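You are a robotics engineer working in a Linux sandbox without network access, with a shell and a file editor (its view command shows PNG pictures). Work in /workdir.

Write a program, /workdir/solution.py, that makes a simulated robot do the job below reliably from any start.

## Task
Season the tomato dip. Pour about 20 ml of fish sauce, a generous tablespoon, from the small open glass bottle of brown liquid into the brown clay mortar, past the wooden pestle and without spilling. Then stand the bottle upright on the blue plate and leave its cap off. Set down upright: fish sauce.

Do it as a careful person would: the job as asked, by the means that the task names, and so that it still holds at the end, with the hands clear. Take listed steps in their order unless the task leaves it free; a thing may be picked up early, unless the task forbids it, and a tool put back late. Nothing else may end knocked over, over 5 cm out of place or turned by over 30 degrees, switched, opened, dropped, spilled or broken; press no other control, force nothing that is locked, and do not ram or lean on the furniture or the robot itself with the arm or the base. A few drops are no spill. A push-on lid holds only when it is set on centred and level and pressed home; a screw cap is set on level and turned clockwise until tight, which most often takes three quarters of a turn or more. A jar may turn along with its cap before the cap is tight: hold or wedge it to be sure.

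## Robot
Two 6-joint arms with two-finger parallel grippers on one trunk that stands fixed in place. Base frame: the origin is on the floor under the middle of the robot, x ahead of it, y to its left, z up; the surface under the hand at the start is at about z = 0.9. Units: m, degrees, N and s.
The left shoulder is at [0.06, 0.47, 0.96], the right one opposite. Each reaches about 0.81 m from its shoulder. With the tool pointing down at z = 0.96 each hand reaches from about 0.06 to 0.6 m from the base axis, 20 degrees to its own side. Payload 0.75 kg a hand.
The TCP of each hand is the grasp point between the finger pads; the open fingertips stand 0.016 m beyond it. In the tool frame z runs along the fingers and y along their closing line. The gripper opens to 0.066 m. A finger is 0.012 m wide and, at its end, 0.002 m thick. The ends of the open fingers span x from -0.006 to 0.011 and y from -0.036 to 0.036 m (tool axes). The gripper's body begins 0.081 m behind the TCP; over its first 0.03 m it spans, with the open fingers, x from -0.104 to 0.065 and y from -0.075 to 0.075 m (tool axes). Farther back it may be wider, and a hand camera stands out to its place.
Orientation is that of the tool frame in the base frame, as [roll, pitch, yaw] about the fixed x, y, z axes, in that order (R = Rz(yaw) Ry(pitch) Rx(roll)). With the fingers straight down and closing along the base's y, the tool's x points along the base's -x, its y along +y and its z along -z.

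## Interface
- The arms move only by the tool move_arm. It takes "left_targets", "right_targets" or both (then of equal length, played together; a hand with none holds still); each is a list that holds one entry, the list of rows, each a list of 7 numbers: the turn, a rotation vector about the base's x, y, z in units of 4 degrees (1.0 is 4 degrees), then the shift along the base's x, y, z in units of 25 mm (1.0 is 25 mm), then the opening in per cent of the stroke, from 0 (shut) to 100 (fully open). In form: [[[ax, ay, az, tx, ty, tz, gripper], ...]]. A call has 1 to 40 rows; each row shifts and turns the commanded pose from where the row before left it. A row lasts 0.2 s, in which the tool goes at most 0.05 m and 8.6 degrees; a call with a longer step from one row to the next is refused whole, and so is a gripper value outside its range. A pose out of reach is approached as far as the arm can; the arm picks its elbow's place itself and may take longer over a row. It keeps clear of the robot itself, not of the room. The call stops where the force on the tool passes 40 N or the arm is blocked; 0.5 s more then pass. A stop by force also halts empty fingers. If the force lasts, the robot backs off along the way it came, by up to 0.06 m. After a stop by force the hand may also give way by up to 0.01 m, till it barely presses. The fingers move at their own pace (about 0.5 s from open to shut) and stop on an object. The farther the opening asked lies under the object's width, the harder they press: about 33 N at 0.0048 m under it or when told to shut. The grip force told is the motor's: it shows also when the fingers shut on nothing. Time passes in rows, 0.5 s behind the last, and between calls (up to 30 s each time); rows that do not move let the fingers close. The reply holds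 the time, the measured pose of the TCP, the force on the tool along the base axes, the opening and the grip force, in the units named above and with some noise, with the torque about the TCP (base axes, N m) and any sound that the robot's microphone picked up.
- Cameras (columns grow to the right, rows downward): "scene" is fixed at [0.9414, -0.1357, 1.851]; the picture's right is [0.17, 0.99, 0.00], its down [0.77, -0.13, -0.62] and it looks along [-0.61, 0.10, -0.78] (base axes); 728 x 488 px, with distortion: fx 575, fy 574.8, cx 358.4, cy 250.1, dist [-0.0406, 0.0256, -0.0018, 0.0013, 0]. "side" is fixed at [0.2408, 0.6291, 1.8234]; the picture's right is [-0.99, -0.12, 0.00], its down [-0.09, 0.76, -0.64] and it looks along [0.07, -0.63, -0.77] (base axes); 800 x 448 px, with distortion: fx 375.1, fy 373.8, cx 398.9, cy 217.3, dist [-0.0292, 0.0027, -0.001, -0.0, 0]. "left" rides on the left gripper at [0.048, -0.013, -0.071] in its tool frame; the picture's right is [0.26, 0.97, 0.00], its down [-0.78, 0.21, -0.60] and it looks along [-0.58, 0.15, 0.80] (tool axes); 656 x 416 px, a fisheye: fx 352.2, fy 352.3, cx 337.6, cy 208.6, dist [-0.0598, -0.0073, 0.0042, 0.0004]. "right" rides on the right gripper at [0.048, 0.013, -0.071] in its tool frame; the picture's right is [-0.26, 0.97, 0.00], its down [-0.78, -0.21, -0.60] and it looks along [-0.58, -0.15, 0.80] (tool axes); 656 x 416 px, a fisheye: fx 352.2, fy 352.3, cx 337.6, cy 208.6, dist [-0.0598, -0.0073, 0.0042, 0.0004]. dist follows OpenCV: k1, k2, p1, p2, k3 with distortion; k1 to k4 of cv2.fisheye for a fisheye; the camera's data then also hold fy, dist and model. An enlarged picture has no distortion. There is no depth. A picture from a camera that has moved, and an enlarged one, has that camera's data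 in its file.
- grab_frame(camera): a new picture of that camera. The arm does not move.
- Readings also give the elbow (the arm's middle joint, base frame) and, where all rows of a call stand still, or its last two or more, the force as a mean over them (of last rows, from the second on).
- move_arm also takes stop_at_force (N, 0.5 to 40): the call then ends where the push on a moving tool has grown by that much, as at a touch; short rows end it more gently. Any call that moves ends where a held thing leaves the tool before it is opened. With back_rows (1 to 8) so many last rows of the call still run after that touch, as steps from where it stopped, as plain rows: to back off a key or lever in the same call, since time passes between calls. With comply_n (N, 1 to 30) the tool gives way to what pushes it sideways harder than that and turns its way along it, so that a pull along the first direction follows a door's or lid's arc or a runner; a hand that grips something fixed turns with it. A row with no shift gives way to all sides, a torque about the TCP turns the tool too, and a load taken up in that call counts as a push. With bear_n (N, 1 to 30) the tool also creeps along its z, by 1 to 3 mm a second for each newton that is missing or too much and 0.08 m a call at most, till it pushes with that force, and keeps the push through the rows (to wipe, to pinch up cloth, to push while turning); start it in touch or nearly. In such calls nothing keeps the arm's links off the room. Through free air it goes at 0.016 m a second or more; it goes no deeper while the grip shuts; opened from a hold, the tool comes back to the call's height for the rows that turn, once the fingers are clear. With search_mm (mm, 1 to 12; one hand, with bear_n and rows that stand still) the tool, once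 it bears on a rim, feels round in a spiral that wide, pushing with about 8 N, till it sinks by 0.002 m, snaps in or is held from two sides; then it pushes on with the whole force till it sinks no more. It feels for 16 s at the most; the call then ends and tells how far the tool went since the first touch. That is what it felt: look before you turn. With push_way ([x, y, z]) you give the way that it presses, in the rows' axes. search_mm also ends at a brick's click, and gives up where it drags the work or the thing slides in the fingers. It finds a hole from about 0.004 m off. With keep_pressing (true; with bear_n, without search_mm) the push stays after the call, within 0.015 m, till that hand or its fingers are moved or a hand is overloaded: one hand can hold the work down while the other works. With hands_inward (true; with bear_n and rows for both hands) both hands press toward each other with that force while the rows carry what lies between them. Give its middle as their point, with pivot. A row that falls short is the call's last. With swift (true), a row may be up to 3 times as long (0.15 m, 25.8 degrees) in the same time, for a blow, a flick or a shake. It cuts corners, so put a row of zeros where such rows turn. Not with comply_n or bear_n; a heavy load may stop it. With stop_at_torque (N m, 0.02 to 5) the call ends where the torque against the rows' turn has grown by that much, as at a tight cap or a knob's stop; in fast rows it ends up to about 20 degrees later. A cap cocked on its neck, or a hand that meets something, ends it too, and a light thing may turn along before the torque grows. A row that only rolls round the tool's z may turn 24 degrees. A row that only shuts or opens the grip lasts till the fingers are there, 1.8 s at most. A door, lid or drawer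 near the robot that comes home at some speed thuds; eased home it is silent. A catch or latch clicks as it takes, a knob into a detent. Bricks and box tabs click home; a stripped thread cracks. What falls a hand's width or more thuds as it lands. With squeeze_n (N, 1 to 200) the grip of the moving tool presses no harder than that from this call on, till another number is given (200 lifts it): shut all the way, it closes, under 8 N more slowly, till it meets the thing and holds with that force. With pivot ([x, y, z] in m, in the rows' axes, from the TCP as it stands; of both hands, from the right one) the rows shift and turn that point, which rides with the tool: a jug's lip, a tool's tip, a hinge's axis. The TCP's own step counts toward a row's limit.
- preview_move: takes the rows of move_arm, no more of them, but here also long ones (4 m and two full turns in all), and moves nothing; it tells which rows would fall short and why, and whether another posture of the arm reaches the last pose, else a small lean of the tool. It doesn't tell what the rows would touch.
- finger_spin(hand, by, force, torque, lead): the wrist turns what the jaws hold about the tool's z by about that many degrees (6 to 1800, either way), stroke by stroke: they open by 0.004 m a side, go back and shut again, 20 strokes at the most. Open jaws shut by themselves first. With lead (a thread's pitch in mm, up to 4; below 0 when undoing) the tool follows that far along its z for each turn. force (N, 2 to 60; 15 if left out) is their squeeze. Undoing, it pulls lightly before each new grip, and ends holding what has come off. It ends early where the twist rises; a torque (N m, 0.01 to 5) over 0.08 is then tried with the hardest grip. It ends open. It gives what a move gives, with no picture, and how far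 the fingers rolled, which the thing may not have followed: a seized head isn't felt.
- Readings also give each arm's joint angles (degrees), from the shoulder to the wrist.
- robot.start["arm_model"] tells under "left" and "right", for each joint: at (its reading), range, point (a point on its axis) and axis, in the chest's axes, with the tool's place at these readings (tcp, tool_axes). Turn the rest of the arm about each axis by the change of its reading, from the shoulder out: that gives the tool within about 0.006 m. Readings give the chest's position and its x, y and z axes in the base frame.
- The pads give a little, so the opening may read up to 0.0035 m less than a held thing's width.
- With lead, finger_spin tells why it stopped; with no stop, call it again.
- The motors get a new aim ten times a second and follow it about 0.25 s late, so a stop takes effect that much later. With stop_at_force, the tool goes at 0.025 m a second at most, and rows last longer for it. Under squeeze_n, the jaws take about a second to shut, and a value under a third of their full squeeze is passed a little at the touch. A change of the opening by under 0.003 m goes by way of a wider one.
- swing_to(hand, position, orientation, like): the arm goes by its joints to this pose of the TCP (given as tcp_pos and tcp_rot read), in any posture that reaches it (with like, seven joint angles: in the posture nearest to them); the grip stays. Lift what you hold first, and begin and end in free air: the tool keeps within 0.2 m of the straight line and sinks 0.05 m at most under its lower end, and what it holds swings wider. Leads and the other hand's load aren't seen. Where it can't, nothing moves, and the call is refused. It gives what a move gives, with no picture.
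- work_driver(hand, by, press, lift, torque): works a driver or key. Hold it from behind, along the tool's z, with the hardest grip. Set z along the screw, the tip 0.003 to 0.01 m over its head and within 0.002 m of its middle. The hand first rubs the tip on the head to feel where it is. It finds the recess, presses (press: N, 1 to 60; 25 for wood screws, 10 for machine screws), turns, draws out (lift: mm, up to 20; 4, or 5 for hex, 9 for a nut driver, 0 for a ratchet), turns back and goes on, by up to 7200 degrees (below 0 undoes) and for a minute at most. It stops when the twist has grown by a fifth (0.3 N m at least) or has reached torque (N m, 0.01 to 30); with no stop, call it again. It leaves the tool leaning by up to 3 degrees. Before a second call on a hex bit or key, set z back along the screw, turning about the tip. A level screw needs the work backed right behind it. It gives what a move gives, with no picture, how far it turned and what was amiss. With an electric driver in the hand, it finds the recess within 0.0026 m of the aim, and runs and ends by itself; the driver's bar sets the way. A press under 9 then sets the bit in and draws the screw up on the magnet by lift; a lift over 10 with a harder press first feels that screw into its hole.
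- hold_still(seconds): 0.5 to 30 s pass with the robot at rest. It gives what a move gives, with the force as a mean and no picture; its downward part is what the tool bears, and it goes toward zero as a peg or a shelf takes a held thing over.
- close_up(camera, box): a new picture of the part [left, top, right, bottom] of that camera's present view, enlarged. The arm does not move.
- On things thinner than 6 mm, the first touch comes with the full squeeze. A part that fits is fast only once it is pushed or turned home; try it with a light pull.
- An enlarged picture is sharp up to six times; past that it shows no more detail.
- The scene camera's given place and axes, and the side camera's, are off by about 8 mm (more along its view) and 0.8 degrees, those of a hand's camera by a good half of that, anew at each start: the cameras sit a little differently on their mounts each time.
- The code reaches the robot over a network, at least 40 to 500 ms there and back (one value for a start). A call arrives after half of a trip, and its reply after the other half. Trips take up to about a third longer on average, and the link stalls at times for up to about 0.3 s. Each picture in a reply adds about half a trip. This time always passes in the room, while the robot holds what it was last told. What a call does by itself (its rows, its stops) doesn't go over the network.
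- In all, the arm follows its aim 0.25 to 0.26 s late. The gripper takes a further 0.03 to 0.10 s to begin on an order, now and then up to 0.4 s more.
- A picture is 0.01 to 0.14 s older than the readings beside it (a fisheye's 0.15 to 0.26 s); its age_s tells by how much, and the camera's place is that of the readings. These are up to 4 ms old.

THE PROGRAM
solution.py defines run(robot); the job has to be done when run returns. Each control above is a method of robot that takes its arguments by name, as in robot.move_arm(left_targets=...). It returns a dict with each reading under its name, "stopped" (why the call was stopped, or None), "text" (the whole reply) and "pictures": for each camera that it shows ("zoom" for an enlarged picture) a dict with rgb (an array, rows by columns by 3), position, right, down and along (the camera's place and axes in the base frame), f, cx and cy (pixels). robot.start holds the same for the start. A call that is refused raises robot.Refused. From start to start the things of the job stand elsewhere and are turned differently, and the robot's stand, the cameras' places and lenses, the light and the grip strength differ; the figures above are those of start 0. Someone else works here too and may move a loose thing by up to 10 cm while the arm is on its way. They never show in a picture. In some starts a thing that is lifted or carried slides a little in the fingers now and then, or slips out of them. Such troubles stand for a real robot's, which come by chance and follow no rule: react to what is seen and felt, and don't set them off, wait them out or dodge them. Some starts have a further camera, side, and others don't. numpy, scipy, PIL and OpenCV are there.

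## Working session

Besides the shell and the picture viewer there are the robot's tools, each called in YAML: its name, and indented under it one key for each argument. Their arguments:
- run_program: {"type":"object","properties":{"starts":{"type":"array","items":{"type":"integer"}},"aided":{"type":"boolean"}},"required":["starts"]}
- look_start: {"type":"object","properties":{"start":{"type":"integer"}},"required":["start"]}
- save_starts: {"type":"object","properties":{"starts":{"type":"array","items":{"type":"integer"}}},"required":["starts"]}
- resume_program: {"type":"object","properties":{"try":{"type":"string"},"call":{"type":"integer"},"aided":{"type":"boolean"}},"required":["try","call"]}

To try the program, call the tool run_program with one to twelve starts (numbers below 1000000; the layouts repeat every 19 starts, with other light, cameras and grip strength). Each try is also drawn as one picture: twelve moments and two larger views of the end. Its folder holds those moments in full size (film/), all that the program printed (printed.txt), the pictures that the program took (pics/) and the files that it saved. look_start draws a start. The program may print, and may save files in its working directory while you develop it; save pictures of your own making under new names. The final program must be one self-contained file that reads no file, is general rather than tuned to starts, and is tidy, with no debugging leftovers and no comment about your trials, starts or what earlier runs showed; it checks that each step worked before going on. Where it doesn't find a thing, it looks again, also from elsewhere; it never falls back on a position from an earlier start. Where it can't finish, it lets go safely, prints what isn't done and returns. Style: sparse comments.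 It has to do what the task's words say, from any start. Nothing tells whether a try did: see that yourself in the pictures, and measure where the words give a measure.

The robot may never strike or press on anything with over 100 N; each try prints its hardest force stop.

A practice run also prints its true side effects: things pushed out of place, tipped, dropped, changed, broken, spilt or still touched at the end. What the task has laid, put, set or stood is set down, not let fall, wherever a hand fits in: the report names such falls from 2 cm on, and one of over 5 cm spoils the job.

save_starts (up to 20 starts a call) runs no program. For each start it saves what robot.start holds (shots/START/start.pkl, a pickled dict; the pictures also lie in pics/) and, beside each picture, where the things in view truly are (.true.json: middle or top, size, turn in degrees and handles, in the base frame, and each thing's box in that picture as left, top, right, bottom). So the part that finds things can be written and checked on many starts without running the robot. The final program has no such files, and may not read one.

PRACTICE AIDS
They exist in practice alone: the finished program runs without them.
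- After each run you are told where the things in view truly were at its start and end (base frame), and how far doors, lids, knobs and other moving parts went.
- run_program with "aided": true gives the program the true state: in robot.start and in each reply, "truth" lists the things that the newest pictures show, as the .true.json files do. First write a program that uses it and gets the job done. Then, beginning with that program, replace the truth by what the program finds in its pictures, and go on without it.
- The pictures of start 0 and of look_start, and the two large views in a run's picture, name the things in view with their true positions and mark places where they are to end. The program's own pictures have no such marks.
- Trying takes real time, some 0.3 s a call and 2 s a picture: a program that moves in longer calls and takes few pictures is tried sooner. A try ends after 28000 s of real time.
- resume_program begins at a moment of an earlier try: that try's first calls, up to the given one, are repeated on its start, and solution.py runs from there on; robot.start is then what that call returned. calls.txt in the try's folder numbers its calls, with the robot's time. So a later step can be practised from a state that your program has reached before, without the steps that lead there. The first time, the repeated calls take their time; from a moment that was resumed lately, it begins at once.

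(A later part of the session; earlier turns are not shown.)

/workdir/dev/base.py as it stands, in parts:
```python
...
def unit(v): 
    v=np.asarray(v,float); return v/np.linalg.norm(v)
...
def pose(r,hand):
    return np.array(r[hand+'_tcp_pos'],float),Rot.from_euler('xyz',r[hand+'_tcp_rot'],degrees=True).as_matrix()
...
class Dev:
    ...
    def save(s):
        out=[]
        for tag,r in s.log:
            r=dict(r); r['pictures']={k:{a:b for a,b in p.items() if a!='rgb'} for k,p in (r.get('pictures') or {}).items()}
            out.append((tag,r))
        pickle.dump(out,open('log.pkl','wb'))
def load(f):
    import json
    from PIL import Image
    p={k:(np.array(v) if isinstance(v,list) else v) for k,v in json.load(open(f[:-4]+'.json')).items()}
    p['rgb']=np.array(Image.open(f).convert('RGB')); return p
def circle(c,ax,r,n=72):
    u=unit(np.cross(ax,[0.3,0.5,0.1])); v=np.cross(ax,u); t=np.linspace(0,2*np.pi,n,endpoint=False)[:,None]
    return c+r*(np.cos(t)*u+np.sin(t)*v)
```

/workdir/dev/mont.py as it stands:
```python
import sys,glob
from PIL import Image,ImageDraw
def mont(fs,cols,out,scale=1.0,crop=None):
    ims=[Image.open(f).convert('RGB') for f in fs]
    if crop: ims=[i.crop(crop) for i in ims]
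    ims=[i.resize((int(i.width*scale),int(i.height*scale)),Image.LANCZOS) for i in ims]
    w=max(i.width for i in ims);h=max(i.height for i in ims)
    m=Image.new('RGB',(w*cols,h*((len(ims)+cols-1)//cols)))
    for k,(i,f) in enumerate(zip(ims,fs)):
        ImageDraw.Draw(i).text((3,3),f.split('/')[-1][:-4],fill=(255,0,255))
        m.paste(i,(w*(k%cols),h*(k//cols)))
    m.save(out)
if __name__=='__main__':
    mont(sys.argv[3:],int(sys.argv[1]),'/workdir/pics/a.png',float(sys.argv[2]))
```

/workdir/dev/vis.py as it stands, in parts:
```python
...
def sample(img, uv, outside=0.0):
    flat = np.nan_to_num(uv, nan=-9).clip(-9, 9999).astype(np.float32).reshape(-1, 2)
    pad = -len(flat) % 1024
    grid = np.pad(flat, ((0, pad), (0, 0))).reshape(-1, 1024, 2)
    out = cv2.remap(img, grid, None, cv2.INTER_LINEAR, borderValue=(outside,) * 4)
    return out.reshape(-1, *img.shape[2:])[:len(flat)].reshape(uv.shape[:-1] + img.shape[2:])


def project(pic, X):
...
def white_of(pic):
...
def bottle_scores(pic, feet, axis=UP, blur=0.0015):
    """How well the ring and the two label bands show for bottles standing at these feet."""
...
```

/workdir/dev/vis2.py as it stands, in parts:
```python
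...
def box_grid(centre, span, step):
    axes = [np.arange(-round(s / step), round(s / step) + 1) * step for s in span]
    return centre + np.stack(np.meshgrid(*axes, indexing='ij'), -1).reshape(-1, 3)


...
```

View /workdir/pics/a.png

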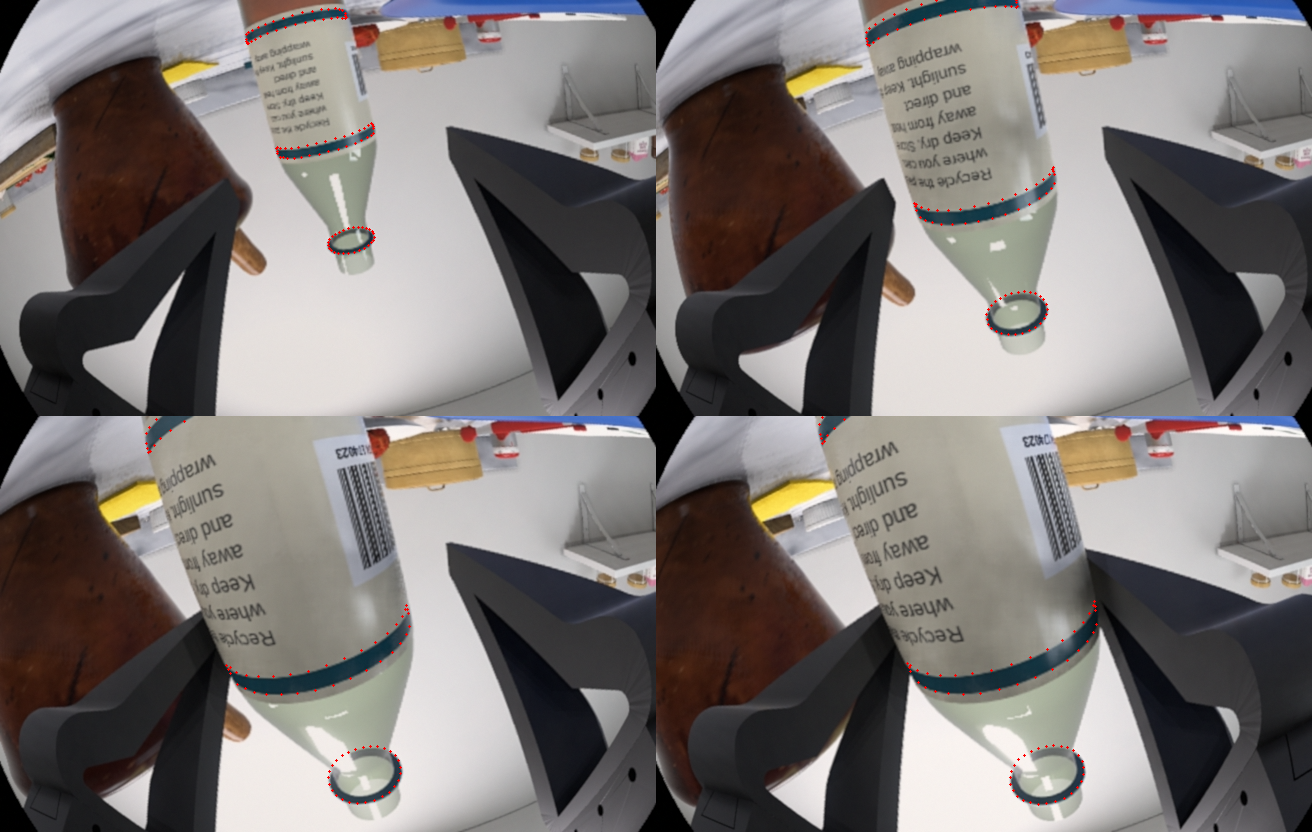

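View /workdir/pics/b.png

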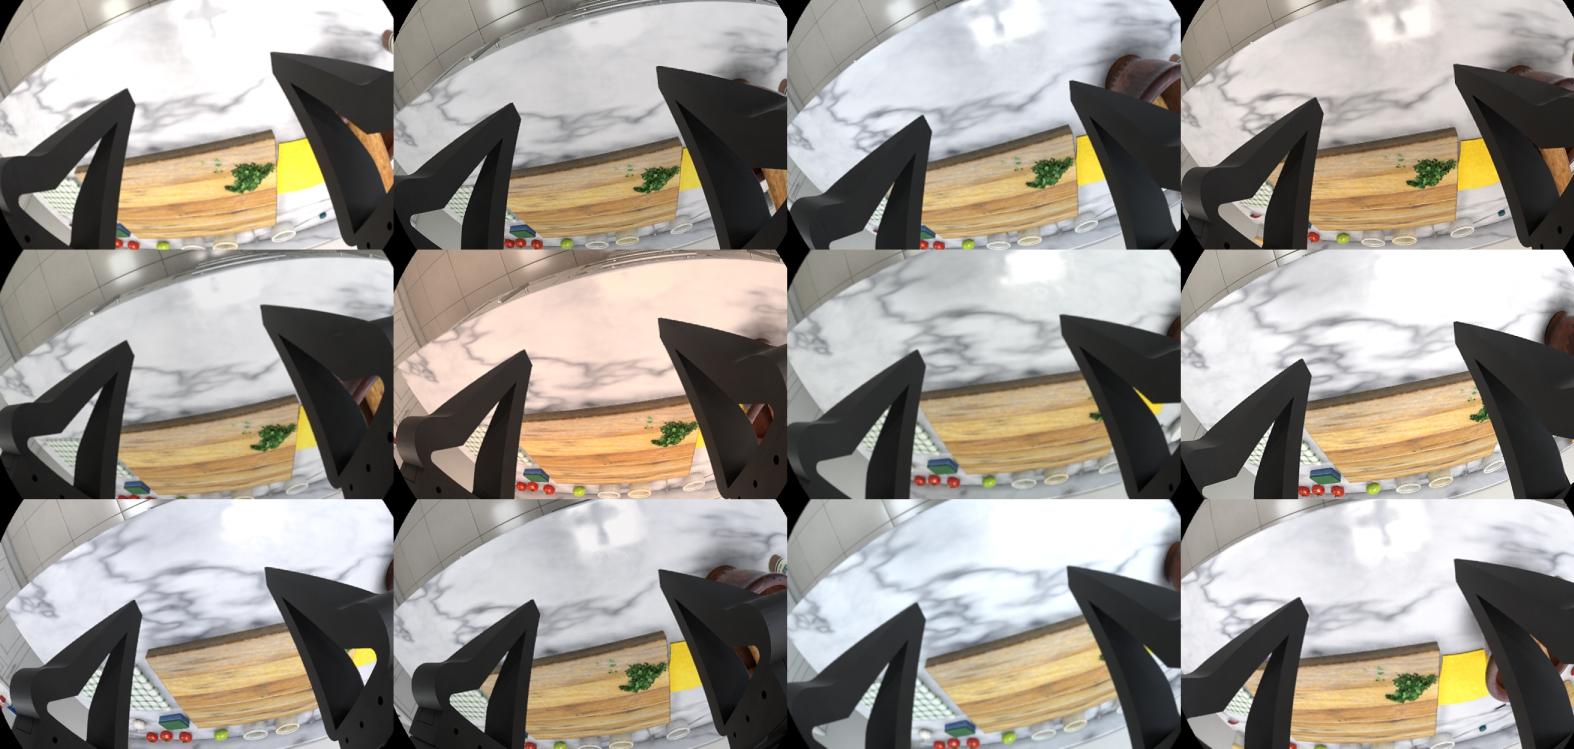

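```bash
cd /workdir; cat > dev/t4.py <<'E'
exec(open('/workdir/dev/base.py').read()); exec(open('/workdir/dev/vis.py').read())
np.set_printoptions(precision=4,suppress=True,linewidth=150)
from PIL import Image
# rectify both fingers onto their inner planes, in the tool frame
xs=np.arange(-0.03,0.04,0.00025); zs=np.arange(0.035,-0.045,-0.00025)
X,Z=np.meshgrid(xs,zs)
rows=[]
for hand in('right','left'):
  acc=[[],[]]
  for i in range(39):
    s=pickle.load(open(f'shots/{i}/start.pkl','rb')); pic=s['pictures'][hand]; p,R=pose(s,hand)
    g=pic['rgb'].astype(np.float32).mean(2)
    for k,sg in enumerate((-1,1)):
        P=np.stack([X,X*0+sg*0.033,Z],-1)
        acc[k].append(sample(g,project(pic,p+P@R.T)))
  rows.append(np.hstack([np.mean(a,0) for a in acc]+[acc[0][0],acc[1][0],acc[0][5],acc[1][5]]))
im=np.vstack(rows).astype(np.uint8); im=cv2.cvtColor(im,cv2.COLOR_GRAY2RGB)
for c in range(6):
  for r in range(2):
    for x in(-0.006,0.006,0.011):
        cv2.circle(im,(int(c*len(xs)+(x+0.03)/0.00025),int(r*len(zs)+(0.035-0.016)/0.00025)),2,(255,0,0),-1)
Image.fromarray(im).save('pics/a.png')
E
python3 dev/t4.py
```

```text
(no output)
```

View /workdir/pics/a.png

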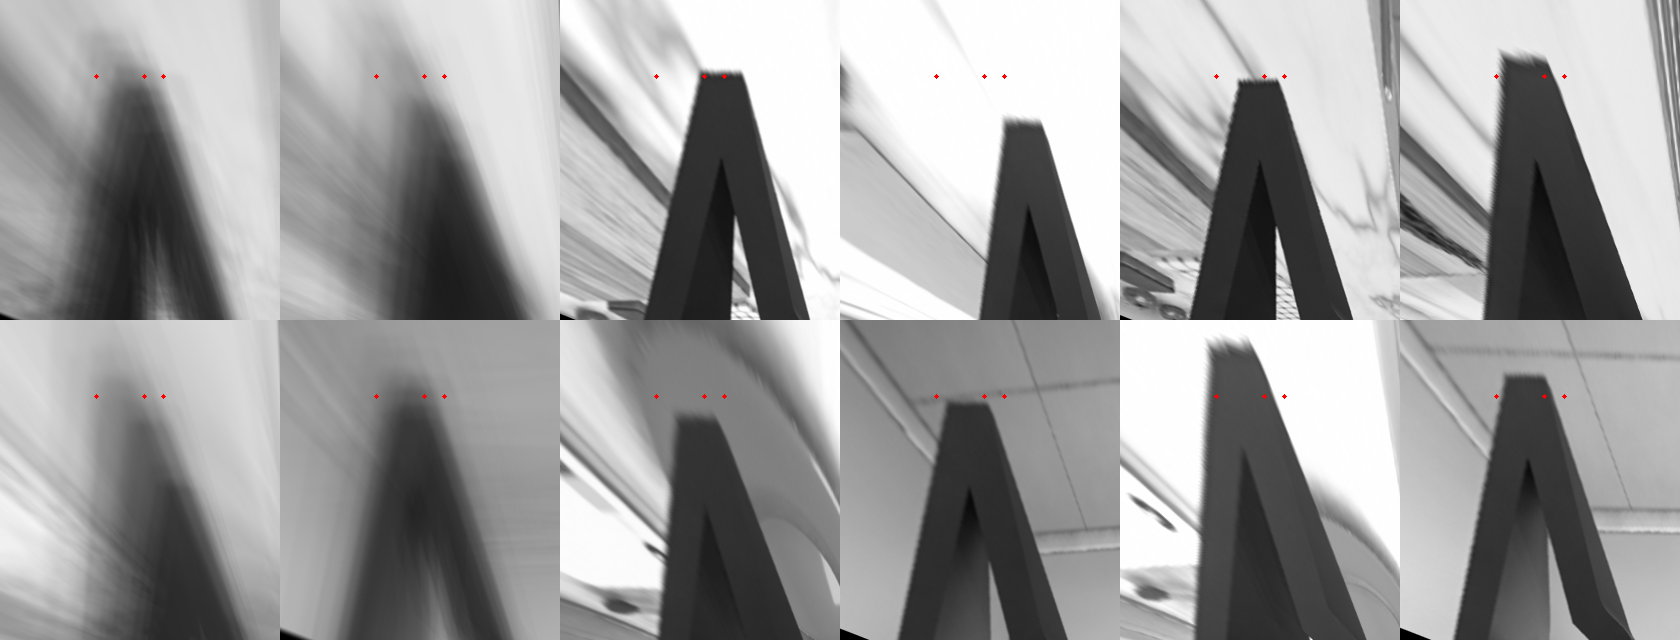

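```bash
cd /workdir; cat > dev/t4.py <<'E'
exec(open('/workdir/dev/base.py').read()); exec(open('/workdir/dev/vis.py').read()); exec(open('/workdir/dev/vis2.py').read())
np.set_printoptions(precision=4,suppress=True,linewidth=150)
from PIL import Image
def mount_error(pic,p,R):
    grey=np.log(cv2.GaussianBlur(pic['rgb'].astype(np.float32).mean(2),(0,0),0.7)+15)
    back=np.linspace(0.003,0.04,10)
    rows=[]
    for y in(-0.033,0.033):
        rows+=[((A0-A1*b,y,0.016-b),(-1,0,0)) for b in back]
        rows+=[((B0+B1*b,y,0.016-b),(1,0,0)) for b in back[:4]]
        rows+=[((x,y,0.016),(0,0,2)) for x in np.linspace(A0,B0,7)[1:-1]]
    P,N=(np.array(c) for c in zip(*rows))
    best=np.zeros(3)
    for span,step,gap in((0.012,0.001,0.0015),(0.0015,0.00025,0.0005)):
        D=box_grid(best,[span]*3,step)
        a,b=(sample(grey,project(pic,p+(P+s*gap*N-D[:,None])@R.T)) for s in(1,-1))
        sc=np.clip(a-b,0,1.0).mean(1); best=D[sc.argmax()]
    return best,sc.max()
A0,A1,B0,B1=-0.002,0.19,0.0085,0.33
xs=np.arange(-0.03,0.04,0.00025); zs=np.arange(0.035,-0.045,-0.00025)
X,Z=np.meshgrid(xs,zs)
rows=[]
for hand in('right','left'):
  acc=[[],[]]; E=[]
  for i in range(39):
    s=pickle.load(open(f'shots/{i}/start.pkl','rb')); pic=s['pictures'][hand]; p,R=pose(s,hand)
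    d,sc=mount_error(pic,p,R); E.append([*d*1000,sc])
    pic['position']=pic['position']+R@d
    g=pic['rgb'].astype(np.float32).mean(2)
    for k,sg in enumerate((-1,1)):
        P=np.stack([X,X*0+sg*0.033,Z],-1)
        acc[k].append(sample(g,project(pic,p+P@R.T)))
  E=np.array(E); print(hand,E.mean(0),E.std(0),E.min(0),E.max(0))
  rows.append(np.hstack([np.mean(a,0) for a in acc]+[np.min(a,0) for a in acc]+[acc[0][5],acc[1][5]]))
im=np.vstack(rows).astype(np.uint8); im=cv2.cvtColor(im,cv2.COLOR_GRAY2RGB)
for c in range(6):
  for r in range(2):
    for b in np.linspace(0,.04,9):
      for x in(A0-A1*b,B0+B1*b):
        cv2.circle(im,(int(c*len(xs)+(x+0.03)/0.00025),int(r*len(zs)+(0.035-0.016+b)/0.00025)),1,(255,0,0),-1)
Image.fromarray(im).save('pics/a.png')
E
time python3 dev/t4.py
```

```text
right [-1.1667 -0.6859  1.4167  0.6029] [3.9877 2.782  5.2141 0.0687] [-8.75  -6.5   -6.75   0.431] [ 6.25    4.75   11.75    0.7131]
left [-0.4872  1.1987 -0.0897  0.5129] [3.4043 3.0399 4.436  0.0814] [-8.     -4.25   -7.25    0.3823] [ 6.25    8.     12.75    0.7332]
real	0m11.644s
user	0m10.005s
sys	0m1.812s
```

View /workdir/pics/a.png

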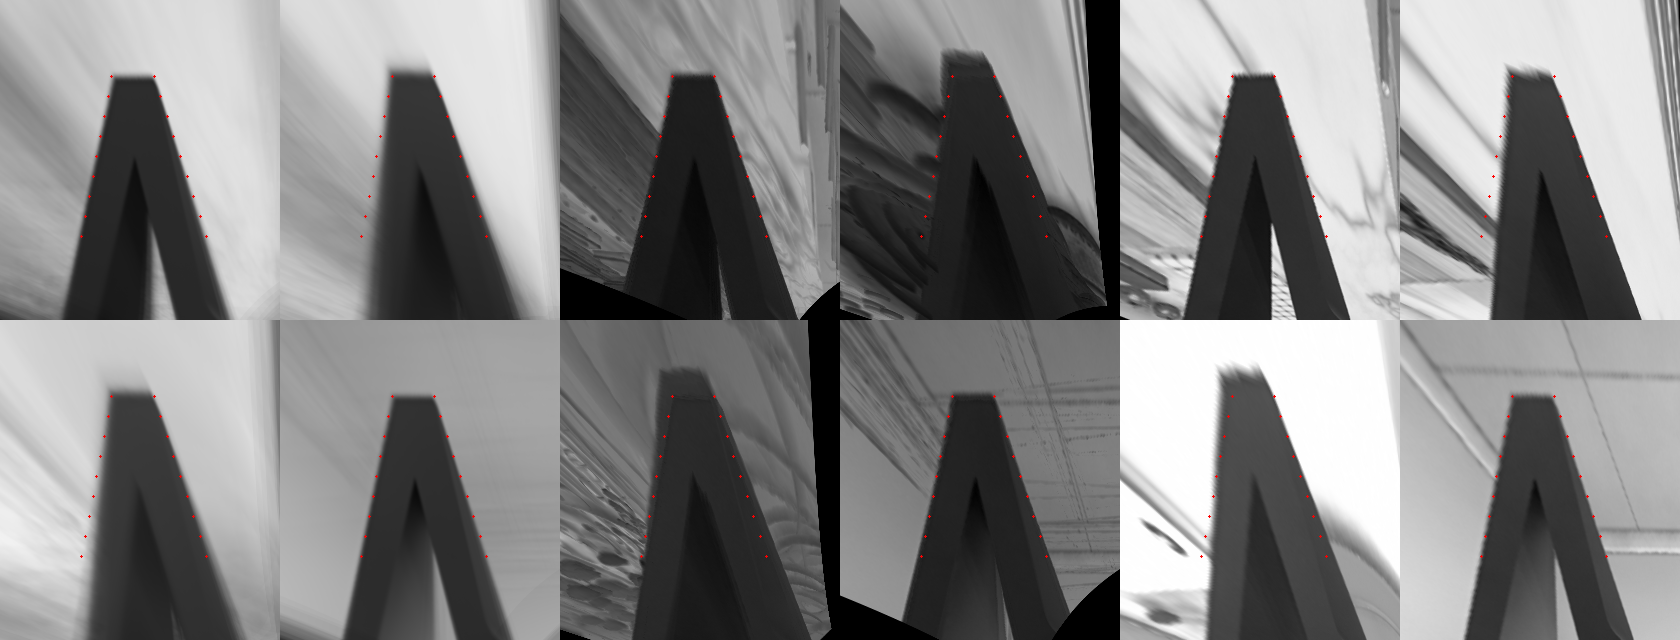

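```bash
cd /workdir; cat > dev/t4.py <<'E'
exec(open('/workdir/dev/base.py').read()); exec(open('/workdir/dev/vis.py').read()); exec(open('/workdir/dev/vis2.py').read())
np.set_printoptions(precision=4,suppress=True,linewidth=150)
from PIL import Image
from scipy.optimize import least_squares
def model(m):
    A0,A1,B0,B1,Y0,Y1=m
    back=np.linspace(0.003,0.04,10); rows=[]
    for s in(-1,1):
        rows+=[((A0-A1*b,s*(Y0+Y1*b),0.016-b),(-1,0,0)) for b in back]
        rows+=[((B0+B1*b,s*(Y0+Y1*b),0.016-b),(1,0,0)) for b in back[:3]]
        rows+=[((x,s*Y0,0.016),(0,0,2)) for x in np.linspace(A0,B0,7)[1:-1]]
    return [np.array(c) for c in zip(*rows)]
def grey_of(pic): return np.log(cv2.GaussianBlur(pic['rgb'].astype(np.float32).mean(2),(0,0),0.7)+15)
def mount_error(pic,p,R,m):
    grey=grey_of(pic); P,N=model(m)
    best=np.zeros(3)
    for span,step,gap in((0.014,0.001,0.0015),(0.0015,0.00025,0.0005)):
        D=box_grid(best,[span]*3,step)
        a,b=(sample(grey,project(pic,p+(P+s*gap*N-D[:,None])@R.T)) for s in(1,-1))
        sc=np.clip(a-b,0,1.0).mean(1); best=D[sc.argmax()]
    return best,sc.max()
m=np.array([-0.002,0.19,0.0085,0.33,0.033,0.03])
data=[]
for hand in('right','left'):
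  for i in range(39):
    s=pickle.load(open(f'shots/{i}/start.pkl','rb')); data.append((s['pictures'][hand],*pose(s,hand)))
for it in range(3):
    obs=[];E=[]
    for pic,p,R in data:
        d,sc=mount_error(pic,p,R,m); E.append([*d*1000,sc]); P,N=model(m); g=cv2.GaussianBlur(pic['rgb'].astype(np.float32).mean(2),(0,0),0.7)
        t=np.linspace(-.003,.003,61)
        line=project(pic,p+((P-d)[:,None]+t[:,None]*N[:,None])@R.T); v=np.log(sample(g,line)+40)
        k=(v[:,4:]-v[:,:-4]).argmax(1)+2
        uv=line[np.arange(len(P)),k]
        T=np.where(N[:,2:]>0,[1,0,0],np.column_stack([np.where(N[:,0]<0,m[1],-m[3]),0*P[:,0],1+0*P[:,0]]))
        n=(project(pic,p+(P-d+1e-4*T)@R.T)-project(pic,p+(P-d)@R.T))[:,::-1]*[1,-1]; n/=np.linalg.norm(n,axis=1,keepdims=True)
        obs.append((uv,n,d))
    E=np.array(E); print(m,E[:39].mean(0),E[39:].mean(0),E.std(0),E[:,3].min())
    def res(x):
        P,_=model(x[:6]); out=[]
        for (pic,p,R),(uv,n,_),d in zip(data,obs,x[6:].reshape(-1,3)):
            out+=[((project(pic,p+(P-d)@R.T)-uv)*n).sum(1),d/0.004]
        return np.concatenate(out)
    r=least_squares(res,np.concatenate([m]+[o[2] for o in obs]),loss='soft_l1',x_scale=np.r_[.001,.03,.001,.03,.001,.03,[.001]*234],max_nfev=8)
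    m=r.x[:6]; print(np.median(abs(r.fun)))
print(m)
E
time python3 dev/t4.py
```

```text
[-0.002   0.19    0.0085  0.33    0.033   0.03  ] [-0.9423 -0.641   1.0705  0.5877] [-0.1667  1.0962 -0.5833  0.4971] [3.745  3.0033 4.8923 0.0894] 0.3612860441207886
0.369278661830606
[-0.0013  0.3293  0.0088  0.318   0.033   0.0803] [-0.7628 -0.5449  1.3397  0.704 ] [ 0.0385  0.9679 -0.3782  0.5955] [3.7833 3.0062 4.9431 0.093 ] 0.43189531564712524
0.35084152095969845
[-0.0008  0.3428  0.0093  0.3141  0.0328  0.0869] [-0.4744 -0.5769  1.6923  0.71  ] [ 0.3013  0.9872 -0.0385  0.596 ] [3.7619 2.9973 4.8928 0.0937] 0.4383000135421753
0.3624477271773786
[-0.0008  0.345   0.0093  0.3127  0.0328  0.0892]
real	0m53.481s
user	0m51.520s
sys	0m6.951s
```

```bash
cd /workdir; cat > dev/t5.py <<'E'
exec(open('/workdir/dev/base.py').read()); exec(open('/workdir/dev/vis.py').read()); exec(open('/workdir/dev/vis2.py').read())
np.set_printoptions(precision=2,suppress=True,linewidth=150)
import json,glob
for i in range(39):
    s=pickle.load(open(f'shots/{i}/start.pkl','rb'))
    T={}
    for f in glob.glob(f'shots/{i}/pics/*.true.json'):
        for t in json.load(open(f))['things']: T[t['name']]=np.array(t['centre'])
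    b=T.get('fish sauce bottle'); line=f'{i:2d} '
    for cam in('scene','side'):
        if cam not in s['pictures']: continue
        pic=s['pictures'][cam]; pic['white']=white_of(pic)
        g=box_grid(np.array([.46,0,.9]),(.2,.33,0),.003)
        sc=bottle_scores(pic,g); tot=np.sqrt(sc+0.01).sum(1)**2/9
        near=np.linalg.norm(g[:,:2]-b[:2],axis=1)<0.06
        k=np.where(near)[0][tot[near].argmax()]
        u=pic['position']-b; el=np.degrees(np.arcsin(unit(u)[2])); az=np.degrees(np.arctan2(u[1],u[0]))
        line+=f"{cam} az{az:5.0f} el{el:3.0f} px/mm {pic['f']/np.linalg.norm(u)/1000:.2f} {sc[k]} {tot[k]:.2f} vs {tot[~near].max():.2f} {'OK ' if tot[k]>tot[~near].max() else 'BAD'}| "
    print(line)
E
time python3 dev/t5.py
```

```text
 0 scene az   -6 el 56 px/mm 0.55 [0.01 0.01 0.52] 0.12 vs 0.05 OK | side az  100 el 49 px/mm 0.34 [0.05 0.08 0.34] 0.14 vs 0.06 OK | 
 1 scene az -122 el 56 px/mm 0.58 [0.03 0.03 0.4 ] 0.11 vs 0.06 OK | side az   77 el 43 px/mm 0.48 [0.21 0.21 0.36] 0.27 vs 0.06 OK | 
 2 scene az   62 el 36 px/mm 0.46 [0.14 0.19 0.33] 0.22 vs 0.05 OK | side az  125 el 43 px/mm 0.38 [0.09 0.25 0.19] 0.18 vs 0.04 OK | 
 3 scene az   63 el 43 px/mm 0.45 [0.14 0.15 0.37] 0.22 vs 0.05 OK | side az  -80 el 49 px/mm 0.53 [0.01 0.01 0.48] 0.11 vs 0.06 OK | 
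 4 scene az -142 el 51 px/mm 0.56 [0.07 0.16 0.46] 0.21 vs 0.05 OK | side az  105 el 55 px/mm 0.47 [0.11 0.12 0.48] 0.22 vs 0.05 OK | 
 5 scene az  -52 el 44 px/mm 0.61 [0.   0.02 0.49] 0.11 vs 0.09 OK | side az   66 el 40 px/mm 0.43 [0.12 0.18 0.39] 0.23 vs 0.05 OK | 
 6 scene az  -65 el 47 px/mm 0.42 [0.   0.04 0.22] 0.07 vs 0.04 OK | side az  153 el 35 px/mm 0.43 [0.17 0.23 0.31] 0.25 vs 0.06 OK | 
 7 scene az  -55 el 54 px/mm 0.43 [0.   0.   0.37] 0.07 vs 0.04 OK | side az   45 el 43 px/mm 0.59 [0.15 0.16 0.44] 0.24 vs 0.05 OK | 
 8 scene az  -53 el 57 px/mm 0.56 [0.   0.   0.54] 0.10 vs 0.04 OK | side az  148 el 46 px/mm 0.42 [0.12 0.16 0.44] 0.23 vs 0.06 OK | 
 9 scene az   26 el 54 px/mm 0.56 [0.08 0.12 0.47] 0.20 vs 0.04 OK | side az -150 el 45 px/mm 0.57 [0.09 0.14 0.41] 0.21 vs 0.06 OK | 
10 scene az  150 el 38 px/mm 0.47 [0.28 0.28 0.37] 0.32 vs 0.08 OK | side az  105 el 44 px/mm 0.40 [0.02 0.3  0.26] 0.17 vs 0.08 OK | 
11 scene az   57 el 50 px/mm 0.45 [0.08 0.09 0.45] 0.19 vs 0.04 OK | side az -141 el 39 px/mm 0.59 [0.32 0.3  0.45] 0.36 vs 0.09 OK | 
12 scene az  -43 el 48 px/mm 0.59 [0.   0.01 0.46] 0.10 vs 0.06 OK | side az   54 el 40 px/mm 0.56 [0.13 0.18 0.37] 0.23 vs 0.06 OK | 
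13 scene az   43 el 48 px/mm 0.58 [0.16 0.17 0.54] 0.28 vs 0.08 OK | side az -158 el 53 px/mm 0.59 [0.02 0.06 0.46] 0.14 vs 0.05 OK | 
14 scene az  119 el 43 px/mm 0.35 [0.05 0.13 0.26] 0.15 vs 0.05 OK | side az -122 el 52 px/mm 0.60 [0.07 0.17 0.62] 0.25 vs 0.06 OK | 
15 scene az -133 el 51 px/mm 0.57 [0.01 0.04 0.51] 0.13 vs 0.06 OK | side az   89 el 53 px/mm 0.45 [0.13 0.17 0.46] 0.24 vs 0.05 OK | 
16 scene az   62 el 45 px/mm 0.57 [0.13 0.15 0.46] 0.23 vs 0.05 OK | side az  -39 el 52 px/mm 0.55 [0.   0.02 0.53] 0.11 vs 0.05 OK | 
17 scene az   56 el 38 px/mm 0.57 [0.34 0.36 0.41] 0.38 vs 0.07 OK | side az -109 el 45 px/mm 0.53 [0.   0.04 0.52] 0.12 vs 0.07 OK | 
18 scene az  -76 el 55 px/mm 0.51 [0.   0.   0.45] 0.09 vs 0.05 OK | side az   67 el 34 px/mm 0.43 [0.27 0.25 0.35] 0.30 vs 0.07 OK | 
19 scene az   65 el 37 px/mm 0.47 [0.26 0.35 0.4 ] 0.34 vs 0.09 OK | side az  -49 el 48 px/mm 0.51 [0.   0.13 0.5 ] 0.16 vs 0.06 OK | 
20 scene az  130 el 46 px/mm 0.39 [0.08 0.09 0.38] 0.17 vs 0.06 OK | side az -112 el 55 px/mm 0.56 [0.01 0.02 0.56] 0.12 vs 0.04 OK | 
21 scene az  121 el 38 px/mm 0.42 [0.16 0.28 0.21] 0.23 vs 0.06 OK | side az   61 el 38 px/mm 0.58 [0.21 0.21 0.35] 0.26 vs 0.05 OK | 
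22 scene az  -83 el 42 px/mm 0.63 [0.   0.26 0.55] 0.21 vs 0.09 OK | side az   62 el 39 px/mm 0.54 [0.25 0.31 0.4 ] 0.33 vs 0.07 OK | 
23 scene az  137 el 45 px/mm 0.34 [0.09 0.21 0.36] 0.21 vs 0.04 OK | side az  -60 el 54 px/mm 0.51 [0.01 0.02 0.54] 0.12 vs 0.05 OK | 
24 scene az -135 el 47 px/mm 0.55 [0.03 0.07 0.49] 0.16 vs 0.07 OK | side az   78 el 47 px/mm 0.45 [0.12 0.12 0.33] 0.19 vs 0.05 OK | 
25 scene az -101 el 46 px/mm 0.53 [0.   0.05 0.56] 0.13 vs 0.06 OK | side az  -60 el 48 px/mm 0.41 [0.   0.01 0.25] 0.06 vs 0.05 OK | 
26 scene az  158 el 57 px/mm 0.47 [0.02 0.09 0.41] 0.14 vs 0.05 OK | side az  -50 el 52 px/mm 0.55 [0.   0.01 0.41] 0.09 vs 0.07 OK | 
27 scene az -108 el 47 px/mm 0.53 [0.02 0.17 0.53] 0.19 vs 0.06 OK | side az   49 el 47 px/mm 0.56 [0.15 0.15 0.5 ] 0.26 vs 0.06 OK | 
28 scene az -135 el 45 px/mm 0.61 [0.11 0.14 0.51] 0.24 vs 0.07 OK | side az   41 el 45 px/mm 0.57 [0.17 0.21 0.47] 0.28 vs 0.07 OK | 
29 scene az  -56 el 55 px/mm 0.56 [0.   0.01 0.43] 0.09 vs 0.06 OK | side az   49 el 42 px/mm 0.60 [0.14 0.18 0.44] 0.25 vs 0.06 OK | 
30 scene az  110 el 47 px/mm 0.45 [0.12 0.21 0.37] 0.23 vs 0.06 OK | side az   26 el 54 px/mm 0.59 [0.09 0.1  0.51] 0.20 vs 0.06 OK | 
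31 scene az   56 el 36 px/mm 0.54 [0.3  0.38 0.3 ] 0.33 vs 0.08 OK | side az   98 el 54 px/mm 0.41 [0.04 0.19 0.41] 0.20 vs 0.05 OK | 
32 scene az -127 el 56 px/mm 0.61 [0.01 0.01 0.51] 0.11 vs 0.05 OK | side az   48 el 47 px/mm 0.55 [0.13 0.17 0.46] 0.25 vs 0.09 OK | 
33 scene az   45 el 54 px/mm 0.60 [0.11 0.13 0.51] 0.23 vs 0.05 OK | side az  -62 el 45 px/mm 0.57 [0.   0.   0.46] 0.09 vs 0.07 OK | 
34 scene az   58 el 56 px/mm 0.59 [0.07 0.02 0.5 ] 0.15 vs 0.04 OK | side az  117 el 51 px/mm 0.36 [0.02 0.04 0.38] 0.11 vs 0.04 OK | 
35 scene az   63 el 45 px/mm 0.57 [0.13 0.14 0.44] 0.23 vs 0.05 OK | side az  -64 el 47 px/mm 0.55 [0.   0.02 0.51] 0.11 vs 0.06 OK | 
36 scene az  -40 el 44 px/mm 0.59 [0.02 0.17 0.54] 0.20 vs 0.07 OK | side az   52 el 40 px/mm 0.57 [0.27 0.34 0.46] 0.36 vs 0.07 OK | 
37 scene az   64 el 37 px/mm 0.58 [0.29 0.2  0.43] 0.31 vs 0.09 OK | side az  125 el 35 px/mm 0.45 [0.35 0.33 0.22] 0.30 vs 0.10 OK | 
38 scene az -131 el 45 px/mm 0.62 [0.18 0.23 0.37] 0.27 vs 0.07 OK | side az   59 el 41 px/mm 0.48 [0.09 0.13 0.28] 0.17 vs 0.05 OK | 
real	0m13.936s
user	0m13.779s
sys	0m0.314s
```

```bash
cd /workdir; python3 dev/mont.py 4 0.6 runs/005_start17/pics/0{56,59,62,65,69,72,75,78}_zoom.png
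```

```text
(no output)
```

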